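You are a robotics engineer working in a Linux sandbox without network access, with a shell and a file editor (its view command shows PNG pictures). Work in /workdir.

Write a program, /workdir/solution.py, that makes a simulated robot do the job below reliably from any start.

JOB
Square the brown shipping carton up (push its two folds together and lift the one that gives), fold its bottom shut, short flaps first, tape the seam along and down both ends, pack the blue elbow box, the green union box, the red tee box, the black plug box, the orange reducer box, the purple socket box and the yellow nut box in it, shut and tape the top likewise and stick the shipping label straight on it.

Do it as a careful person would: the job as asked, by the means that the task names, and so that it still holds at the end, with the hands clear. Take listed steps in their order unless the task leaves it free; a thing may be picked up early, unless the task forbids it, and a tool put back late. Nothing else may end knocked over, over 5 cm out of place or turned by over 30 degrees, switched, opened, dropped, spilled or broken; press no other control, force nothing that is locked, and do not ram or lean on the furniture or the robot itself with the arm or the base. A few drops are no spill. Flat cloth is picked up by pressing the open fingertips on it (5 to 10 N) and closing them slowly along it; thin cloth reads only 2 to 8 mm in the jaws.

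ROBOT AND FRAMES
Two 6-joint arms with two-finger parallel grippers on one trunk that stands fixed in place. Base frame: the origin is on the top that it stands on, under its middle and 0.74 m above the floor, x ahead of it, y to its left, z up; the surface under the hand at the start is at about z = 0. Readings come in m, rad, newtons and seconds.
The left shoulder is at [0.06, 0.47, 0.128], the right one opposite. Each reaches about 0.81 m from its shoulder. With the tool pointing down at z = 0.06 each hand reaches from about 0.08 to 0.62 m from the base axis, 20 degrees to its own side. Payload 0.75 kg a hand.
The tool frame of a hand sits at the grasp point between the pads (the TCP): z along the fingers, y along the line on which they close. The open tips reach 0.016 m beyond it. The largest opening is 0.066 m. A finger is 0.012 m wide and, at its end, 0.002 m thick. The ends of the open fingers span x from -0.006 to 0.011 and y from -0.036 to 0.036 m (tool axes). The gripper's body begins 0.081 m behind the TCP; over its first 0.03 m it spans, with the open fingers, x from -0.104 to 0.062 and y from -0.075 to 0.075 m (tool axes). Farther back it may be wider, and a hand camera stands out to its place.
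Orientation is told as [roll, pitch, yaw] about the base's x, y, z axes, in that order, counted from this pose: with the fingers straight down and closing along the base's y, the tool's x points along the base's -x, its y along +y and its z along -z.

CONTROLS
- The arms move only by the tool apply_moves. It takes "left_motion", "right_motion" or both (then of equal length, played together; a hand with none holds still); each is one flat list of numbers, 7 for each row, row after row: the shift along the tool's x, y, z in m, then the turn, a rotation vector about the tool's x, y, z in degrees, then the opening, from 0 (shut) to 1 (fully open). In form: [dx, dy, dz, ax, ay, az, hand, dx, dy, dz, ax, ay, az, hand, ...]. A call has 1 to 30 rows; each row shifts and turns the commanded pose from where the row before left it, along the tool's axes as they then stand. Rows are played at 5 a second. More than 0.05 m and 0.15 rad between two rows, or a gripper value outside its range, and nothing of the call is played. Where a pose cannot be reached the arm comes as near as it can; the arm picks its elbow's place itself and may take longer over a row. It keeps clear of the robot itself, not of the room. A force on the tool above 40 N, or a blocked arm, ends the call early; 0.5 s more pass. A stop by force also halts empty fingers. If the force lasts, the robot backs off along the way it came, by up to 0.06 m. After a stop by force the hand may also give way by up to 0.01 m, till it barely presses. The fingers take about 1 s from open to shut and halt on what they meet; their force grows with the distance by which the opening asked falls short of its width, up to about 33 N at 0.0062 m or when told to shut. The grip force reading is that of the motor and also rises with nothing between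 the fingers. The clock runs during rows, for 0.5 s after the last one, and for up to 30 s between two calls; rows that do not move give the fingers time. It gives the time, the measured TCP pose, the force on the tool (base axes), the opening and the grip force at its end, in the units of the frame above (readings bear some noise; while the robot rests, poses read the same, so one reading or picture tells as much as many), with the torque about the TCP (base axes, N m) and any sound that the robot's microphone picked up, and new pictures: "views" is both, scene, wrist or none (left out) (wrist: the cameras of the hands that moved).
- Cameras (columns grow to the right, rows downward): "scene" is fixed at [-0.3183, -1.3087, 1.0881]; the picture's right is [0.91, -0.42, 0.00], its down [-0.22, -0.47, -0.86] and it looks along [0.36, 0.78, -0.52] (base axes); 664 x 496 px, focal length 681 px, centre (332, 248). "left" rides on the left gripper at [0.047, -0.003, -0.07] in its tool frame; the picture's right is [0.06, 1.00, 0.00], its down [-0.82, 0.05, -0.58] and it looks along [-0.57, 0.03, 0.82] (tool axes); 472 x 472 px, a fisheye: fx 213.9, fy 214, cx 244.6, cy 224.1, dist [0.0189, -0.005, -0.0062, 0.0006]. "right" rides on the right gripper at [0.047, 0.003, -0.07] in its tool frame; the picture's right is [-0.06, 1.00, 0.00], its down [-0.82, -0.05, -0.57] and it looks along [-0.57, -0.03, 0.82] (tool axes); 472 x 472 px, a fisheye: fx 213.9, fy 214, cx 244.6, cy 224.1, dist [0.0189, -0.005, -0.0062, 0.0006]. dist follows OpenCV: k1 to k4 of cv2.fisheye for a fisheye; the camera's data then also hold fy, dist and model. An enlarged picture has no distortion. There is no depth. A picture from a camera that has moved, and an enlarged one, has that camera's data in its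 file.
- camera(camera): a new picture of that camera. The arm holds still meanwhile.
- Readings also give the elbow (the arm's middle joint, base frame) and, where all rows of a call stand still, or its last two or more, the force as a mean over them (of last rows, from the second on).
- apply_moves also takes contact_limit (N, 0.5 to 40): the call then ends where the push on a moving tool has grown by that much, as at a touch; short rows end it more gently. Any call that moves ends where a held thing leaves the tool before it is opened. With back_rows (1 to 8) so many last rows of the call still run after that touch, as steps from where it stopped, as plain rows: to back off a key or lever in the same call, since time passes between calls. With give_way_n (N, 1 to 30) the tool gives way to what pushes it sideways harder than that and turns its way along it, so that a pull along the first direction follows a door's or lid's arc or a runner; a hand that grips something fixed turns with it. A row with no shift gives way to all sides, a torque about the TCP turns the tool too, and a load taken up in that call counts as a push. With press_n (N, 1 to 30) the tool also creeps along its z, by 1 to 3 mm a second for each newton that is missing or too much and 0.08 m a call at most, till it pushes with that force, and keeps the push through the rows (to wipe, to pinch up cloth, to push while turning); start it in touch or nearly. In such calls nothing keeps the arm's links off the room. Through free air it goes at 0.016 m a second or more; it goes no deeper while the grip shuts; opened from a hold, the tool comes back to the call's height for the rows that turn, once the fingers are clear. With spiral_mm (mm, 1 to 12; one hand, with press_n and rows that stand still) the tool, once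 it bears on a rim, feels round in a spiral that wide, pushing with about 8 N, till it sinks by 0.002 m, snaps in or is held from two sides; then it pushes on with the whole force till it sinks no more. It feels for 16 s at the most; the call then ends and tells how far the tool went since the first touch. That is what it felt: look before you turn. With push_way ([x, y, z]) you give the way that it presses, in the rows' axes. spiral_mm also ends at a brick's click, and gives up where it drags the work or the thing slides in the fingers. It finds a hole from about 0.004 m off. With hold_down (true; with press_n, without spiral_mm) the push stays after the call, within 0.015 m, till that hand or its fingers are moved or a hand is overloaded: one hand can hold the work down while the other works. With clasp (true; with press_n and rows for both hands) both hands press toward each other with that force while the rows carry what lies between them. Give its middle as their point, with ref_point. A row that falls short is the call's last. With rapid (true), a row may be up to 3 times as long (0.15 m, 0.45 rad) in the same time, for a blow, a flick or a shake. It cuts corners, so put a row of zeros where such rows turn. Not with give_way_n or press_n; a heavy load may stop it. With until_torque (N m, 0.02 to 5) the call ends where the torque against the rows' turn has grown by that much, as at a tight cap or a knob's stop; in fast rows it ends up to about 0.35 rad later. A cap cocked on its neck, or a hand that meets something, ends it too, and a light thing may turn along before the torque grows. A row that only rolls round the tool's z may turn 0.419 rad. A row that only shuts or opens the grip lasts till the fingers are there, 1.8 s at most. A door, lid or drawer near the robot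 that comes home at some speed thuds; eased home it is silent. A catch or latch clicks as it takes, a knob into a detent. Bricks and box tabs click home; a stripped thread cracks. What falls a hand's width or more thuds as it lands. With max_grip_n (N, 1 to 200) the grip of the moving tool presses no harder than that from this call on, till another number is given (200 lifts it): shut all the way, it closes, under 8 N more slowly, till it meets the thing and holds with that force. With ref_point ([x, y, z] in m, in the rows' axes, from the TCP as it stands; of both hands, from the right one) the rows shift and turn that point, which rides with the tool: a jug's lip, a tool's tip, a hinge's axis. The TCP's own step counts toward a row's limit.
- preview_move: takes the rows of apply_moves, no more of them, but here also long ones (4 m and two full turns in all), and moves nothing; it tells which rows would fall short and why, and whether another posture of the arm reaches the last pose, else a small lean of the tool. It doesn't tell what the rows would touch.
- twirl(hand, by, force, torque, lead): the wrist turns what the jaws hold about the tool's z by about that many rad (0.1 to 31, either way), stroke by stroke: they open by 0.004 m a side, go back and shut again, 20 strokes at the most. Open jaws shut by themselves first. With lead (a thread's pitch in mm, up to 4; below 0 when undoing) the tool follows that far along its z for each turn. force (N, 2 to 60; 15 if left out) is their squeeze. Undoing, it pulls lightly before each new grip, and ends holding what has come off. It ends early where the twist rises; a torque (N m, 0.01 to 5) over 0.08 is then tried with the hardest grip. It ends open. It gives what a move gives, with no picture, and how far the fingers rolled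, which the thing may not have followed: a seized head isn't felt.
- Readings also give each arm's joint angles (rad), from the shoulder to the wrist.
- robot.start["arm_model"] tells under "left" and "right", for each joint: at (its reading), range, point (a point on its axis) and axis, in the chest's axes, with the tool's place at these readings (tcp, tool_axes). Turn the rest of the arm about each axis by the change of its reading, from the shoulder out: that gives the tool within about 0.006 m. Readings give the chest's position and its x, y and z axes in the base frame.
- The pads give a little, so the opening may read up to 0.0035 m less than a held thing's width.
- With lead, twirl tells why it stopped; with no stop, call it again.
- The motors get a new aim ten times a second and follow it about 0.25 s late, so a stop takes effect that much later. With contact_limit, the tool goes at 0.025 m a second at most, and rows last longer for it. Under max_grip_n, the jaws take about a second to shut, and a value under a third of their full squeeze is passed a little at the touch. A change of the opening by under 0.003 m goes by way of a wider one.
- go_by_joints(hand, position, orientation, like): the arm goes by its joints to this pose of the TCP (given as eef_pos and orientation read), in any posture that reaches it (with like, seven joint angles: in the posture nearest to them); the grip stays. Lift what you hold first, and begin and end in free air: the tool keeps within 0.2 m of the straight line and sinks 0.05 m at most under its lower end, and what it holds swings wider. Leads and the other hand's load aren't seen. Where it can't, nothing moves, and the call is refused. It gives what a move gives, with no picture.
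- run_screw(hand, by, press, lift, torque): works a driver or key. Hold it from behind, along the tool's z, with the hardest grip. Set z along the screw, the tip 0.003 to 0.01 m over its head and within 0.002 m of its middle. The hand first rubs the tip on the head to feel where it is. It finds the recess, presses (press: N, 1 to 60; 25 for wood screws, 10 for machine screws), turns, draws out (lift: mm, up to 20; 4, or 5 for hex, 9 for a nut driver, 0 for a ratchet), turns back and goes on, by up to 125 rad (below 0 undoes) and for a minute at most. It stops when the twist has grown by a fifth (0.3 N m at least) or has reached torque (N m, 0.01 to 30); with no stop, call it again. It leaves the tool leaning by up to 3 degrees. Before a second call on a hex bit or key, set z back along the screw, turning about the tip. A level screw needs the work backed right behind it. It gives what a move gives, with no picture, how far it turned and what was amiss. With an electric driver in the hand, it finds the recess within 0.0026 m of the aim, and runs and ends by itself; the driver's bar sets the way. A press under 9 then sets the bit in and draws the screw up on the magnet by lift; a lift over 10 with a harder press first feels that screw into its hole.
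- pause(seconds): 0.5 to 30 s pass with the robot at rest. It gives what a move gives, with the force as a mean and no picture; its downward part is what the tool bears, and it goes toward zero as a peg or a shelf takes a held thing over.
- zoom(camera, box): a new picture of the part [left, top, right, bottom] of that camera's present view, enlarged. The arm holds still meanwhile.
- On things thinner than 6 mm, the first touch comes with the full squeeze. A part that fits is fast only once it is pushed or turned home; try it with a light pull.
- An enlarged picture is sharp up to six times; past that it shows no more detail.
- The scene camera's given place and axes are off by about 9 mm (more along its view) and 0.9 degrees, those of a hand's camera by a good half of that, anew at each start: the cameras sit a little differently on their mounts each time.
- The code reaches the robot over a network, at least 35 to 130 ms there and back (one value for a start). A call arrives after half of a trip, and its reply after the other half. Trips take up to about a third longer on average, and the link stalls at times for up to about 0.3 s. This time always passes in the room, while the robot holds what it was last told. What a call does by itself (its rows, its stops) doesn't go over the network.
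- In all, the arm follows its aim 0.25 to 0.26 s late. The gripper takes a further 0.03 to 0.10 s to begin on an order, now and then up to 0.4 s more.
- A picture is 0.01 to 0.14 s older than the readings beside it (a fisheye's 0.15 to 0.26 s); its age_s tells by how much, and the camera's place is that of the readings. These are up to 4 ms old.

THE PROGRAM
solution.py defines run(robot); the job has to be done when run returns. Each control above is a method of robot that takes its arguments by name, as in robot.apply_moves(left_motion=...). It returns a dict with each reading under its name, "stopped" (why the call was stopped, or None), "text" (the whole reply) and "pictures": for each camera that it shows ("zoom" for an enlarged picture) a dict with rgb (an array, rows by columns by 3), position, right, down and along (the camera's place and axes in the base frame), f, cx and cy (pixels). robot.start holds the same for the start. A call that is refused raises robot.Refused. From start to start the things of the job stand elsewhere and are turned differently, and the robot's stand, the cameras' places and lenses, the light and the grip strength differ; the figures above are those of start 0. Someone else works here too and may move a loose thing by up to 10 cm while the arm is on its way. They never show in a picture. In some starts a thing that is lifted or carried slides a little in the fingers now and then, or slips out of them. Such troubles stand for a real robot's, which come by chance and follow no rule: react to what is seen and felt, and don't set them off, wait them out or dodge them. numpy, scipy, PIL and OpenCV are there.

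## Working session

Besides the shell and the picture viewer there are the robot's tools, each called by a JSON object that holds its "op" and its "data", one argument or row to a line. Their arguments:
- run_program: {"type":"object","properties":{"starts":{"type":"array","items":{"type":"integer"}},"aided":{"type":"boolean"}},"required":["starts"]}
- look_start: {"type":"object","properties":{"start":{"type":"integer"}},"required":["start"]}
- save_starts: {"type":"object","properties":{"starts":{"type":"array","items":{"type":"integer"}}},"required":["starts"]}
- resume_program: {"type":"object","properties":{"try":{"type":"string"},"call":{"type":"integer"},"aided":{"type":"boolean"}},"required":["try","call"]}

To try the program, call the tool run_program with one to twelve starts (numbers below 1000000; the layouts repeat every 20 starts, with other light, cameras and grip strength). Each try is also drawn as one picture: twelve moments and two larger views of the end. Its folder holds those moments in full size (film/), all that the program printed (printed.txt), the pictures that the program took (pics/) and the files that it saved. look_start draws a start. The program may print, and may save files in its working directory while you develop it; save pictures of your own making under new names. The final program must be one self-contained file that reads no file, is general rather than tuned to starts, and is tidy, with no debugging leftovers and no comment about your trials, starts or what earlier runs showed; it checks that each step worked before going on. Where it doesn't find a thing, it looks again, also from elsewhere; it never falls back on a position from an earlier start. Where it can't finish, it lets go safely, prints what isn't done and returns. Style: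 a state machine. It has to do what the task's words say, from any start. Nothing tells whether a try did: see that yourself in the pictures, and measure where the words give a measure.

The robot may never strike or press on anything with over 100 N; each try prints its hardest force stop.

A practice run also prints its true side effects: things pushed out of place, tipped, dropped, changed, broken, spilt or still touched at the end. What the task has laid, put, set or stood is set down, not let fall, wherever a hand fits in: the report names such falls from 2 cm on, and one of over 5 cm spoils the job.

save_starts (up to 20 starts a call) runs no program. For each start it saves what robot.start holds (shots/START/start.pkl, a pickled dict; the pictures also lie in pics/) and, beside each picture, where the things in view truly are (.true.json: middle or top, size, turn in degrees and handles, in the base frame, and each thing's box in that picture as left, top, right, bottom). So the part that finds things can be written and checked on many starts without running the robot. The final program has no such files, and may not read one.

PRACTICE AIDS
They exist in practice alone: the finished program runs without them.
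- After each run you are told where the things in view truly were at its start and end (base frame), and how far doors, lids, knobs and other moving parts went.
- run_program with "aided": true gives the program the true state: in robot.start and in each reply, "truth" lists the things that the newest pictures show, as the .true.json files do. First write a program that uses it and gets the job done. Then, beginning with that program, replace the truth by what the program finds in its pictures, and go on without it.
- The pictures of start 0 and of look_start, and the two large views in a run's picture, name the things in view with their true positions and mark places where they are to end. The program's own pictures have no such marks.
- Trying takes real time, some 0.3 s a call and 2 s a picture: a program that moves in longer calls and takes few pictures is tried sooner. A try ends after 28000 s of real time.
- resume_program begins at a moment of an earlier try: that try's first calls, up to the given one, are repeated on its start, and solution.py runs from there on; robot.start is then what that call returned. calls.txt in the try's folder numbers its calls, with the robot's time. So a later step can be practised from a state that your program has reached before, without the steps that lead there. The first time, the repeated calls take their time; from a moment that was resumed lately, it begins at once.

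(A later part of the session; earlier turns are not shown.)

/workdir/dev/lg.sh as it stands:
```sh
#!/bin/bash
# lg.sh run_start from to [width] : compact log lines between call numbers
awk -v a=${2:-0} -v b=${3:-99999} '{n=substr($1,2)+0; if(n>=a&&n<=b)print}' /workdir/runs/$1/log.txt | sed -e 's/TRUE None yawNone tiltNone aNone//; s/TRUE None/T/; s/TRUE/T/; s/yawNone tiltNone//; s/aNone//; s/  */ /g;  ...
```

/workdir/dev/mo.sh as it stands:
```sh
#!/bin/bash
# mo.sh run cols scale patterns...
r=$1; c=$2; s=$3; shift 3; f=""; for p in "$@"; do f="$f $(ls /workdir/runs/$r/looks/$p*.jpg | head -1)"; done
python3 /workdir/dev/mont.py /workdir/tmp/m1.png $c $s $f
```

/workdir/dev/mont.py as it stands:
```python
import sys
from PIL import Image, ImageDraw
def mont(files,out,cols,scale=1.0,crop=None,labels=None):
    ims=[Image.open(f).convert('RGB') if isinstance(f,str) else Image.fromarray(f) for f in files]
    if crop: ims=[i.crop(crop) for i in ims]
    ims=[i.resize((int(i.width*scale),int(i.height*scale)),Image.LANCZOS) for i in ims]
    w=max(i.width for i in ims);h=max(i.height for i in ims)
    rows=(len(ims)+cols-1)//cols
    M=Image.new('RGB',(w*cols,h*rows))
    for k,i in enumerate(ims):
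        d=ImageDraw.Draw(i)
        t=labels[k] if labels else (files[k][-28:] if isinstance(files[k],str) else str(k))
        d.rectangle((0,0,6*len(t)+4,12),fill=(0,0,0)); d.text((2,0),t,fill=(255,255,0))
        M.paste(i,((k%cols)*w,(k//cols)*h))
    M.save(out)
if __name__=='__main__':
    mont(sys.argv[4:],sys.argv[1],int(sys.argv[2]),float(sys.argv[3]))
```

{"op": "resume_program", "data": {
  "try": "062_start7",
  "call": 180,
  "aided": true
}}

```text
start 7: the program ran to its end; ended at 520 s after 101 calls; force stops 2, the hardest at 40 N; side effects: oc gun is still touched; picture: runs/065_start7/film.png
truly, at the start (base frame, m): brown shipping carton middle [0.316, 0.112, 0.002], turned -82.0 degrees; blue elbow box middle [0.144, 0.215, 0.018], turned -134.0 degrees; brown shipping carton inside top [0.272, 0.105, 0.079], turned -82.0 degrees; green union box middle [0.438, 0.267, 0.018], turned -160.0 degrees; red tee box middle [0.499, 0.354, 0.018], turned 154.0 degrees; black plug box middle [0.404, 0.491, 0.018], turned 49.0 degrees; orange reducer box middle [0.1, 0.298, 0.018], turned -158.0 degrees; purple socket box middle [0.275, 0.377, 0.018], turned 20.0 degrees; yellow nut box middle [0.305, 0.284, 0.018], turned -18.0 degrees; shipping label middle [0.214, -0.229, 0.075], turned -85.0 degrees; red tape gun middle [0.377, -0.402, 0.029], turned 4.0 degrees; label feeder middle [0.24, -0.227, 0.038], turned -85.0 degrees; brown shipping carton left wall middle [0.312, 0.146, 0.008], turned to 2.0 degrees (shut 90.0, open 0.0); brown shipping carton left bottom flap middle [0.228, 0.135, 0.008], turned to 0.0 degrees (shut 90.0, open 0.0); brown shipping carton left top flap middle [0.396, 0.158, 0.008], turned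 to 0.0 degrees (shut 90.0, open 0.0); brown shipping carton front bottom flap middle [0.229, 0.099, 0.002], turned to 0.0 degrees (shut 90.0, open 0.0)
truly, at the end (base frame, m): brown shipping carton middle [0.169, 0.067, 0.127], turned 1.0 degrees; blue elbow box middle [0.036, 0.181, 0.018], turned -90.0 degrees; green union box middle [0.446, 0.282, 0.018], turned 150.0 degrees; red tee box middle [0.499, 0.354, 0.018], turned 154.0 degrees; black plug box middle [0.404, 0.491, 0.018], turned 49.0 degrees; orange reducer box middle [0.1, 0.298, 0.018], turned -158.0 degrees; purple socket box middle [0.275, 0.377, 0.018], turned 20.0 degrees; shipping label middle [0.214, -0.229, 0.075], turned -85.0 degrees; red tape gun middle [0.305, 0.161, 0.347], turned -36.0 degrees; brown shipping carton right bottom flap middle [0.243, 0.145, 0.175], turned to 87.7 degrees (shut 90.0, open 0.0); brown shipping carton back bottom flap middle [0.169, 0.19, 0.201], turned to 52.3 degrees (shut 90.0, open 0.0); carton leaflet middle [0.619, 0.073, 0.133], turned -93.0 degrees; brown shipping carton front bottom flap middle [0.169, 0.097, 0.201], turned to 52.2 degrees (shut 90.0, open 0.0); brown shipping carton right top flap middle [0.28, 0.145, 0.042], turned to 1.3 degrees (shut 90.0, open 0.0); brown shipping carton left bottom flap middle [0.095, 0.142, 0.175], turned to 87.7 degrees (shut 90.0, open 0.0); brown shipping carton back wall middle [0.169, 0.221, 0.127], turned to 90.8 degrees (shut 90.0, open 0.0)
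truly, parts that move: brown shipping carton left wall turns from 90 (shut) to 0 (open) degrees: 2 at the start, 2 to 89.5 on the way, 88.7 at the end; brown shipping carton left bottom flap turns from 90 (shut) to 0 (open) degrees: 0 at the start, -1.5 to 101.6 on the way, 87.7 at the end; brown shipping carton left top flap turns from 90 (shut) to 0 (open) degrees: 0 at the start, 0 to 0 on the way, 0 at the end; brown shipping carton front bottom flap turns from 90 (shut) to 0 (open) degrees: 0 at the start, 0 to 90.3 on the way, 52.2 at the end; brown shipping carton right bottom flap turns from 90 (shut) to 0 (open) degrees: 0 at the start, 0 to 100.3 on the way, 87.7 at the end; brown shipping carton back bottom flap turns from 90 (shut) to 0 (open) degrees: 1 at the start, -0.1 to 90.3 on the way, 52.3 at the end; brown shipping carton right wall turns from 90 (shut) to 0 (open) degrees: 88.4 at the start, 87.4 to 89.9 on the way, 89.2 at the end; brown shipping carton back wall turns from 90 (shut) to 0 (open) degrees: 91.6 at the start, 90.1 to 92.6 on the way, 90.8 at the end
fold (bottom): a hand jammed at 'fold'
tape (bottom): a move was stopped: stopped in row 3 (right hand): the force on the tool passed its limit at 40 N (the readings are from after the stop); the commanded pose is now the measured one
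tape (bottom): an arm met something on its way
Not done: tape
```

```bash
cd /workdir; dev/lg.sh 065_start7 203 300 200 | grep -v "snap" | cut -c1-165 | head -80
```

```text
#203 t356 brace l[8 6 5] w47 r[-3 -2 1] w66 T [356 -3 126] yaw-54.0 tilt90 a87 bB4 fB12 lB97 rB97
#204 t357 start r[-4 -3 1] w66 T [360 -1 126] yaw-53.0 tilt90 a87 bB6 fB27 lB97 rB97
#205 t361 fold r[-2 2 11] w44 T [352 -8 126] yaw-52.0 tilt90 a87 bB3 fB90 lB97 rB90
#207 t367 ease r[-1 -1 -1] w55 T [352 -9 126] yaw-52.0 tilt90 a88 bB3 fB56 lB96 rB86
#208 t370 leave l[2 1 -2] w46 r[-3 -1 -2] w55 T [352 -9 127] yaw-52.0 tilt90 a87 fB49 lB89 rB85
#211 t370 look lrs 3.9s car 311/368 
#211 t370 carton [353 -9 126] [-52 0 0] sk87 up[47 82 -1 88] | T [352 -10 127] yaw-52.0 tilt90 a87 fB49 lB89 rB85
#211 t370 ===== fold cpu 13 pics 12 real 154
#211 t370 go l 0.98 [0, 0, 38] q[-0.7 0.2 1.2 -0.4 1.1 0.6] r 0.97 [1, 0, 38] q[0.6 0.2 1.6 0.9 1.5 1. ]
#216 t382 look lrs 0.4s car 318/354 gun 14/25 
#216 t382 carton [353 -9 126] [-52 0 0] sk88 up[49 83 -1 88] | T [352 -9 127] yaw-52.0 tilt90 a87 fB49 lB89 rB85
#217 t384 meet l[0 0 1] w0 r[0 -1 -1] w64 T [352 -9 127] yaw-52.0 tilt90 a87 fB49 lB89 rB85
#218 t387 hook r[-7 3 13] w51 T [384 14 126] yaw-51.0 tilt89 a88 bB11 fB52 fT-13 lB89 rB86
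#220 t391 fold l[22 14 20] w0 T [387 22 126] yaw-52.0 tilt90 a90 bB18 fB75 lB89 rB89
#220 t391 TROUBLE run:1559 < script_run:3092 < shut_back:2433 < fold_next:2447 < do_fold:2865 :: a hand jammed at 'fold'
#221 t392 fold l[2 0 1] w0 T yaw-45.0 tilt90 a89 bB18 fB50 lB87 rB86
#222 t394 fold r[2 -1 0] w51 T [380 31 127] yaw-44.0 tilt90 a89 bB18 fB49 lB87 rB86
#222 t394 ===== fold cpu 15 pics 16 real 210
#222 t394 go l 0.98 q[-1. -0.1 1.4 -0. 1.3 0. ] r 0.97 q[1. -0.1 1.4 -0. 1.3 0. ]
#227 t399 look lrs 4.2s car 380/411 
#227 t399 carton [379 32 126] [-44 0 0] sk90 up[49 84 17 85] | T [380 31 127] yaw-44.0 tilt90 a89 bB18 fB49 lB87 rB86
#227 t399 go l 0.98 [0, 0, 38] q[-0.7 0.1 1.3 -0.3 1.1 0.5] r 0.96 [1, 0, 38] q[0.6 0.4 1.2 0.9 1.7 1. ]
#232 t409 look lrs 0.4s car 320/354 gun 24/39 fee 46/76 lea 35/60 red 7/13 
#232 t409 carton [379 31 126] [-45 0 0] sk89 up[49 84 17 85] | T [380 31 127] yaw-44.0 tilt90 a89 bB18 fB49 lB87 rB86
#233 t412 meet l[2 0 -4] w0 r[0 0 -2] w66 T [380 31 127] yaw-44.0 tilt90 a89 bB18 fB49 lB87 rB86
#234 t415 hook r[-3 2 13] w52 T [393 52 126] yaw-47.0 tilt90 a89 bB18 fB86 lB90 rB89
#236 t419 fold l[7 1 14] w0 T [382 38 126] yaw-47.0 tilt89 a88 bB90 fB90 lB90 rB90
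#238 t442 leave l[0 -1 0] w0 r[1 -1 0] w64 T [388 46 127] yaw-47.0 tilt90 a89 bB52 fB52 lB88 rB88
#241 t442 found leaflet [508 -48 0] [-10. -0. 30.]
#241 t442 look lrs 1.6s car 320/344 gun 14/26 fee 34/67 
#241 t442 carton [388 48 126] [-47 0 0] sk89 up[53 87 52 83] | T [388 46 127] yaw-47.0 tilt90 a89 bB52 fB52 lB88 rB88
#241 t442 ===== fold cpu 22 pics 26 real 334
#241 t442 ===== take_gun cpu 23 pics 26 real 334
#241 t442 go r 0.95 q[0.2 -0.9 2.4 -0. 1.2 0.1]
#245 t448 look rs 0.3s car 154/172 yel 6/12 
#245 t448 carton [388 48 126] [-47 0 0] sk89 up[53 87 52 83] | T [388 46 127] yaw-47.0 tilt90 a89 bB52 fB52 lB88 rB88
#245 t448 go r -0.17 [-13, -40] q[0.1 0.2 1.8 0.1 1.6 -2.9]
#249 t455 look rs 0.2s car 141/153 yel 8/13 
#249 t455 carton [388 48 126] [-47 0 0] sk89 up[53 87 52 83] | T [388 46 127] yaw-47.0 tilt90 a89 bB52 fB52 lB88 rB88
#250 t457 down r[-1 1 5] w46 T [388 46 127] yaw-47.0 tilt90 a89 bB52 fB52 lB88 rB88
#253 t462 lift r[-1 1 -1] w22 T [388 46 127] yaw-47.0 tilt90 a89 bB52 fB52 lB88 rB88
#253 t462 ===== tape cpu 24 pics 31 real 381
#253 t462 go l 0.98 [0, 0, -50, 45] q[-0.9 0.3 1.1 0.1 1.2 -0.1] r 0.94 [] q[0.6 0.2 1.5 -0.2 -0.6 0.2]
#259 t476 look rls 1.3s car 284/316 gun 23/198[-21,-23,-2] UNSURE ['leaflet']
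#259 t476 carton [388 48 126] [-47 0 0] sk89 up[52 86 52 82] | T [388 47 127] yaw-47.0 tilt90 a90 bB52 fB52 lB87 rB87
#260 t480 hold l[0 -2 11] w40 T [390 47 126] yaw-47.0 tilt90 a90 bB90 fB90 lB90 rB90
#262 t483 lower r[0 0 -9] w22 T [390 47 126] yaw-47.0 tilt90 a90 bB90 fB90 lB90 rB90
#263 t484 touch r[6 -6 -10] w22 T [390 47 126] yaw-47.0 tilt90 a90 bB90 fB90 lB90 rB90
#264 t486 climb r[4 -2 -5] w22 T [390 47 126] yaw-47.0 tilt90 a90 bB90 fB90 lB90 rB90
#265 t488 edge r[8 -7 -6] w24 T [390 47 126] yaw-47.0 tilt90 a90 bB90 fB90 lB90 rB90
#267 t491 aside l[0 0 -2] w0 T [353 71 127] yaw-32.0 tilt90 a90 bB52 fB52 rB87
#268 t496 along r[0 0 -5] w22 T yaw-9.0 tilt90 a90 bB52 fB52 rB87
#269 t499 anchor l[2 1 -1] w0 T yaw-10.0 tilt90 a90 fB52 rB87
#270 t502 over r[1 1 -6] w22 T yaw-3.0 tilt90 a90 bB52 rB87
#271 t507 tilt r[2 0 -2] w22 T [184 155 126] yaw2.0 tilt90 a90 bB66 fB52 rB88
#272 t509 down r[0 -2 11] w22 T [186 150 128] yaw2.0 tilt90 a90 bB90 fB52 lB90 rB90
#274 t513 cut r[0 3 -7] w22 T yaw1.0 tilt90 a89 bB52 rB88
#276 t514 apply_moves STOP stopped in row 3 (right hand): the force on the tool passed its limit at 40 N ();  stopped in row 3 (right hand): the force on the tool pa
#276 t514 TROUBLE follow:1252 < run:1557 < script_run:3092 < tape:2576 < do_tape:2875 :: a move was stopped: stopped in row 3 (right hand): the force on the tool pas
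#277 t515 leave l[-2 0 5] w0 T yaw1.0 tilt90 a89 bB52 fB52 rB88
#277 t515 ===== tape cpu 26 pics 38 real 530
#277 t515 go l 0.97 q[-0.9 -0.2 1.5 -0. 1.3 0. ]
#280 t519 apply_moves STOP stopped in row 4 (right hand): the force on the tool passed its limit at 40 N ();  stopped in row 4 (right hand): the force on the tool pa
#281 t520 TROUBLE run_plan:1313 < <genexpr>:1295 < travel:1295 < rest:1596 < go:1583 < face:1606 < inspect:1618 :: an arm met something on its way
#281 t520 END cpu 26 pics 38 real 543 {'fold (bottom)': 1, 'tape (bottom)': 2}
```

```bash
cd /workdir; dev/mo.sh 065_start7 3 0.66 219 235 259_r 261 266 273
```

```text
(no output)
```

View /workdir/tmp/m1.png

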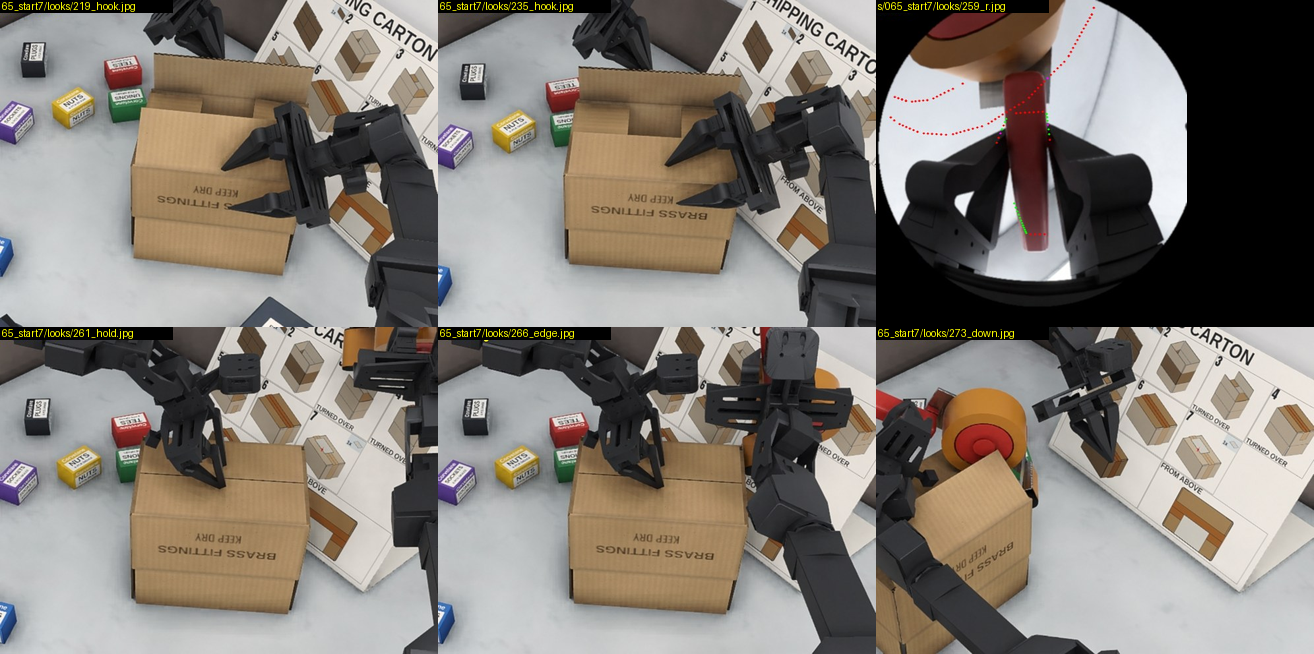

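```bash
cd /workdir && wc -l src/*.py
```

```text
   100 src/a_geometry.py
   117 src/b_arm.py
   170 src/c_things.py
   160 src/d_belief.py
   385 src/e_view.py
   404 src/f_arms.py
   193 src/g_eyes.py
   183 src/h_handwork.py
    83 src/i_survey.py
   209 src/j_boxes.py
   240 src/k_squaring.py
   212 src/l_flaps.py
   124 src/m_tape.py
   104 src/n_turning.py
    61 src/o_packing.py
    77 src/p_label.py
   151 src/y_job.py
   169 src/z_dev.py
  3142 total
```

```bash
cd /workdir && cat src/l_flaps.py
```

```text
# ---------------------------------------------------------------- folding the flaps

END, HALF = (LENGTH + CARD) / 2, (WIDTH + CARD) / 2
OWN_LONG = {"left": BACK, "right": FRONT}
UPPER_FLAPS = [("carton", 4 + flap) for flap in range(4)]
SHORT_FLAPS = [UPPER_FLAPS[RIGHT], UPPER_FLAPS[LEFT]]
CREASED, TUCKED, SPRUNG_BACK, SPLAYED = 55, 86, 53, -47


def swung(fold, radius, offset):
    """How far inward and up from its hinge a point lies that is offset toward a folded flap's outer face."""
    s, c = np.sin(fold * DEG), np.cos(fold * DEG)
    return radius * s - offset * c, radius * c + offset * s


def finger_pose(point, which, R, flip, opening):
    """The pose that brings one fingertip to a point: that on the side -y of the axes R (which = 1), or the other (-1)."""
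    return tip_pose(point + which * (opening / 2 + 0.0015) * R[:, 1], rolled(R, flip), opening)


class Site:
    """A hand's frame at the standing carton: s runs along the seam, w across it, z up from the carton's middle.

    The right hand's frame is turned half round, so each hand has its own short flap at -s and its own long one at +w.
    """

    def __init__(self, state, hand):
        self.middle, self.R = state[:3].copy(), turn(2, state[3] + (hand == "right") * np.pi)

    def point(self, s, w, z):
        return self.middle + self.R @ [s, w, z]

    def top(self, s, w, height=0.0):
        """A point over the shut flaps."""
        return self.point(s, w, LONG_HINGE + CARD / 2 + height)

    def axes(self, azimuth, pitch, roll=0.0):
        return self.R @ turn(2, azimuth * DEG) @ turn(1, pitch * DEG) @ turn(0, roll * DEG) @ frame(X, Y)

    def by_short(self, inward, up, w):
        return self.point(inward - END, w, SHORT_HINGE + 0.001 + up)

    def by_long(self, inward, up, s):
        return self.point(s, HALF - inward, LONG_HINGE + up)


class Folding(Squaring):
    def site(self, hand):
        return Site(self.belief["carton"], hand)

    def folds(self):
        """The folds of the upper long and short flaps, in degrees."""
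        upper = self.belief["carton"][UPPER:LOWER] / DEG
        return upper[[FRONT, BACK]], upper[[RIGHT, LEFT]]

    def expect_flaps(self, front=None, back=None, short=None, doubt=6, shift=0.005):
        """The flaps are about to be worked on and should end at these folds."""
        self.eyes.doubts = [self.belief["carton"].copy()]
        self.belief.loosen("carton", carton_noise(shift, 500 * shift, 400 * shift))
        for flap, fold in enumerate((front, short, back, short)):
            if fold is not None:
                self.belief.set("carton", [fold * DEG], [doubt * DEG], first=UPPER + flap)

    def review(self, hands=HANDS):
        """Look at the carton from where the hands have left it, and from farther off if that is not enough."""
        if not self.glance("carton", hands).confirms("carton"):
            self.inspect("carton", hands)

    def creasing(self, hand, flip, azimuth, roll, pitch):
        """The shut fingers fold a short flap flat, turned so that the hand passes between the long flaps."""
        site = self.site(hand)
        R = site.axes(azimuth, pitch, roll + 180 * flip)
        w = -np.clip((90 - self.belief["carton"][SKEW] / DEG) * 0.002, -0.012, 0.012)
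        first = self.folds()[1].min()

        def at(fold, offset=0.005, radius=0.055):
            return tip_pose(site.by_short(*swung(fold, radius, offset), w), R, 0.0)

        return {"hover": [at(first, 0.03, 0.085)], "meet": [at(first, 0.02)],
                "fold": [at(fold) for fold in np.linspace(first, 100, 8)], "leave": [at(75), at(50), at(30, 0.025, 0.09)]}

    CREASES = dict.fromkeys(HANDS, [(abs(azimuth) / 60 + abs(abs(roll) - 45) / 150 + abs(pitch - 52) / 60, flip, azimuth, roll, pitch)
                                    for flip in (0, 1) for azimuth in (0, -10) for roll in (45, -45, 70) for pitch in (52, 45)])

    def crease_short(self):
        """Fold both short flaps down once; that makes them supple and squares the walls."""
        script = self.prepare("carton", self.creasing, self.CREASES, SHORT_FLAPS)
        self.expect_flaps(short=CREASED)
        script.run("meet", "fold", step=0.01, slack=0.02)
        self.arms.pause(8)
        script.run("leave", step=0.018)
        self.review()

    def bending(self, hand, flip, azimuth, pitch, goal):
        site = self.site(hand)
        R = site.axes(azimuth, pitch, 180 * flip)
        first = self.belief["carton"][UPPER + OWN_LONG[hand]] / DEG
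        way = 1 if goal > self.folds()[0].mean() else -1
        s = -0.03 * ramp(max(first, goal), 10, 40)
        beside = min(HALF, swung(first, FLAP, 0)[0] - 0.025 * way)
        rest = goal - way * min(45, 0.5 * abs(goal) + 22)

        def at(fold, radius=0.057):
            return tip_pose(site.by_long(*swung(fold, radius, 0.004 * way), s), R, 0.0)

        def level(inward, up):
            return tip_pose(site.by_long(inward, up, s), R, 0.0)

        return {"hover": [level(beside, 0.11)], "meet": [level(beside, swung(first, 0.057, 0.004 * way)[1])],
                "bend": [at(fold) for fold in np.linspace(first, goal, 8)],
                "leave": [at((goal + rest) / 2), at(rest), level(swung(rest, FLAP, 0)[0] - 0.012 * way, 0.12)]}

    def bend_long(self, goal, rest, hold=0.5):
        """Push both long flaps, outward or inward, to a fold from which they spring back to rest."""
        variants = [(abs(azimuth + 19) / 100 + abs(pitch - 55) / 60, flip, azimuth, pitch, goal)
                    for flip in (0, 1) for azimuth in (-19, -8, -30) for pitch in (55, 48, 62)]
        script = self.prepare("carton", self.bending, dict.fromkeys(HANDS, variants), UPPER_FLAPS)
        self.expect_flaps(rest, rest, min(CREASED, self.folds()[1].mean()))
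        script.run("meet", "bend", step=0.01, slack=0.025)
        self.arms.pause(hold)
        script.run("leave", step=0.016)
        self.review()

    def straddling(self, hand, flip, azimuth, pitch):
        """Long flaps jam on short ones that are not flat. So each hand straddles a long flap and holds a short one down
        with its inner finger; the right hand's outer finger folds the front flap while the left one's braces the carton."""
        site = self.site(hand)
        leaning = min(0, self.belief["carton"][UPPER + OWN_LONG[hand]])
        roll, opening, radius = (52, FULL_OPENING, 0.052) if hand == "right" else (25, 0.046, 0.06)
        reach = (opening + 0.003) * site.axes(azimuth, pitch, roll)[:, 1] @ site.R
        clear = HALF - max(0.014, reach[1] - 0.016 + FLAP * np.sin(leaning))

        def inner(point):
            return finger_pose(point, 1, site.axes(azimuth, pitch, roll), flip, opening)

        def holding_short(fold, w):
            return inner(site.by_short(*swung(fold, radius, 0.004), w))

        def outer(fold, roll, opening, out=0.003):
            point = site.by_long(*swung(fold, 0.044, out), radius - END + reach[0])
            return finger_pose(point, -1, site.axes(azimuth, pitch, roll), flip, opening)

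        hover = inner(site.by_short(-0.01, 0.066, clear))
        stages = {"hover": [hover], "short": [holding_short(fold, clear) for fold in (35, 50, 65, 80, 96)],
                  "brace": [holding_short(96, HALF - 0.008 - reach[1])]}
        if hand == "left":
            return {**stages, "leave": [holding_short(96, clear), holding_short(60, clear), hover]}
        return {**stages, "start": [holding_short(96, HALF - 0.028 - reach[1])],
                "fold": [outer(*step) for step in ((55, 42, 0.06), (66, 30, 0.054), (78, 5, 0.05), (97, -12, 0.045))],
                "ease": [outer(70, -20, 0.05), outer(45, -20, 0.055)], "leave": [outer(45, -10, 0.055, 0.07)]}

    STRADDLES = dict.fromkeys(HANDS, [(abs(azimuth) / 40 + abs(pitch - 38) / 30, flip, azimuth, pitch)
                                      for flip in (0, 1) for azimuth in (0, -6, 6) for pitch in (38, 43)])

    def shut_front(self):
        script = self.prepare("carton", self.straddling, self.STRADDLES, UPPER_FLAPS)
        self.expect_flaps(front=SPRUNG_BACK, back=0, short=TUCKED, shift=0.007)
        script.run("hover", "short", step=0.01, slack=0.022)
        script.run("brace", "start", step=0.006, slack=0.025)
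        script.run("fold", step=0.01, slack=0.028)
        self.arms.pause(4)
        script.run("ease", "leave", step=0.016)
        self.review()

    def hooking(self, hand, flip, azimuth, pitch):
        """The right hand holds the front flap down with one finger and the front wall with the other,
        while the left hand folds the back flap."""
        site = self.site(hand)
        first = self.belief["carton"][UPPER + OWN_LONG[hand]] / DEG

        def at(fold, offset=0.004, radius=0.058 if hand == "left" else 0.046, opening=0.064):
            point = site.by_long(*swung(fold, radius, offset), -0.014)
            if hand == "left":
                return finger_pose(point, 0, site.axes(azimuth - 19, pitch + 12), flip, 0.0)
            return finger_pose(point, 1, site.axes(azimuth, pitch, -26), flip, opening)

        pressing = [at(fold) for fold in np.linspace(first, 101, 8)]
        leave = [at(70), at(45), at(35, 0.05)]
        if hand == "left":
            return {"hover": [at(first, 0.03, 0.105)], "meet": [at(first, 0.025)], "hook": [], "fold": pressing,
                    "leave": pressing[-1:] + leave}
        return {"hover": [at(first, 0.06)], "meet": [at(first, 0.015)], "hook": pressing + [at(101, opening=0.052)] * 2,
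                "fold": [], "leave": [at(101)] + leave}

    def shut_back(self):
        script = self.prepare("carton", self.hooking, self.STRADDLES, UPPER_FLAPS)
        self.expect_flaps(front=SPRUNG_BACK, back=SPRUNG_BACK, short=TUCKED, shift=0.007)
        script.run("meet", "hook", "fold", step=0.01, slack=0.028)
        self.arms.pause(20)
        script.run("leave", step=0.016)
        self.review()

    def folded(self):
        """Whether the upper flaps lie shut as far as they will without tape."""
        long, short = self.folds()
        return short.min() > 70 and long.min() > 42

    def fold_next(self, rounds):
        """Do whatever the upper flaps need next."""
        (front, back), short = self.folds()
        if short.min() > 70 and front > 30:
            self.shut_back()
        elif max(front, back) > 4:
            self.bend_long(-22, -4)
        elif short.min() < 35:
            self.crease_short()
        elif min(front, back) < -12:
            self.bend_long(12 + 2 * rounds, -5)
        else:
            self.shut_front()
```

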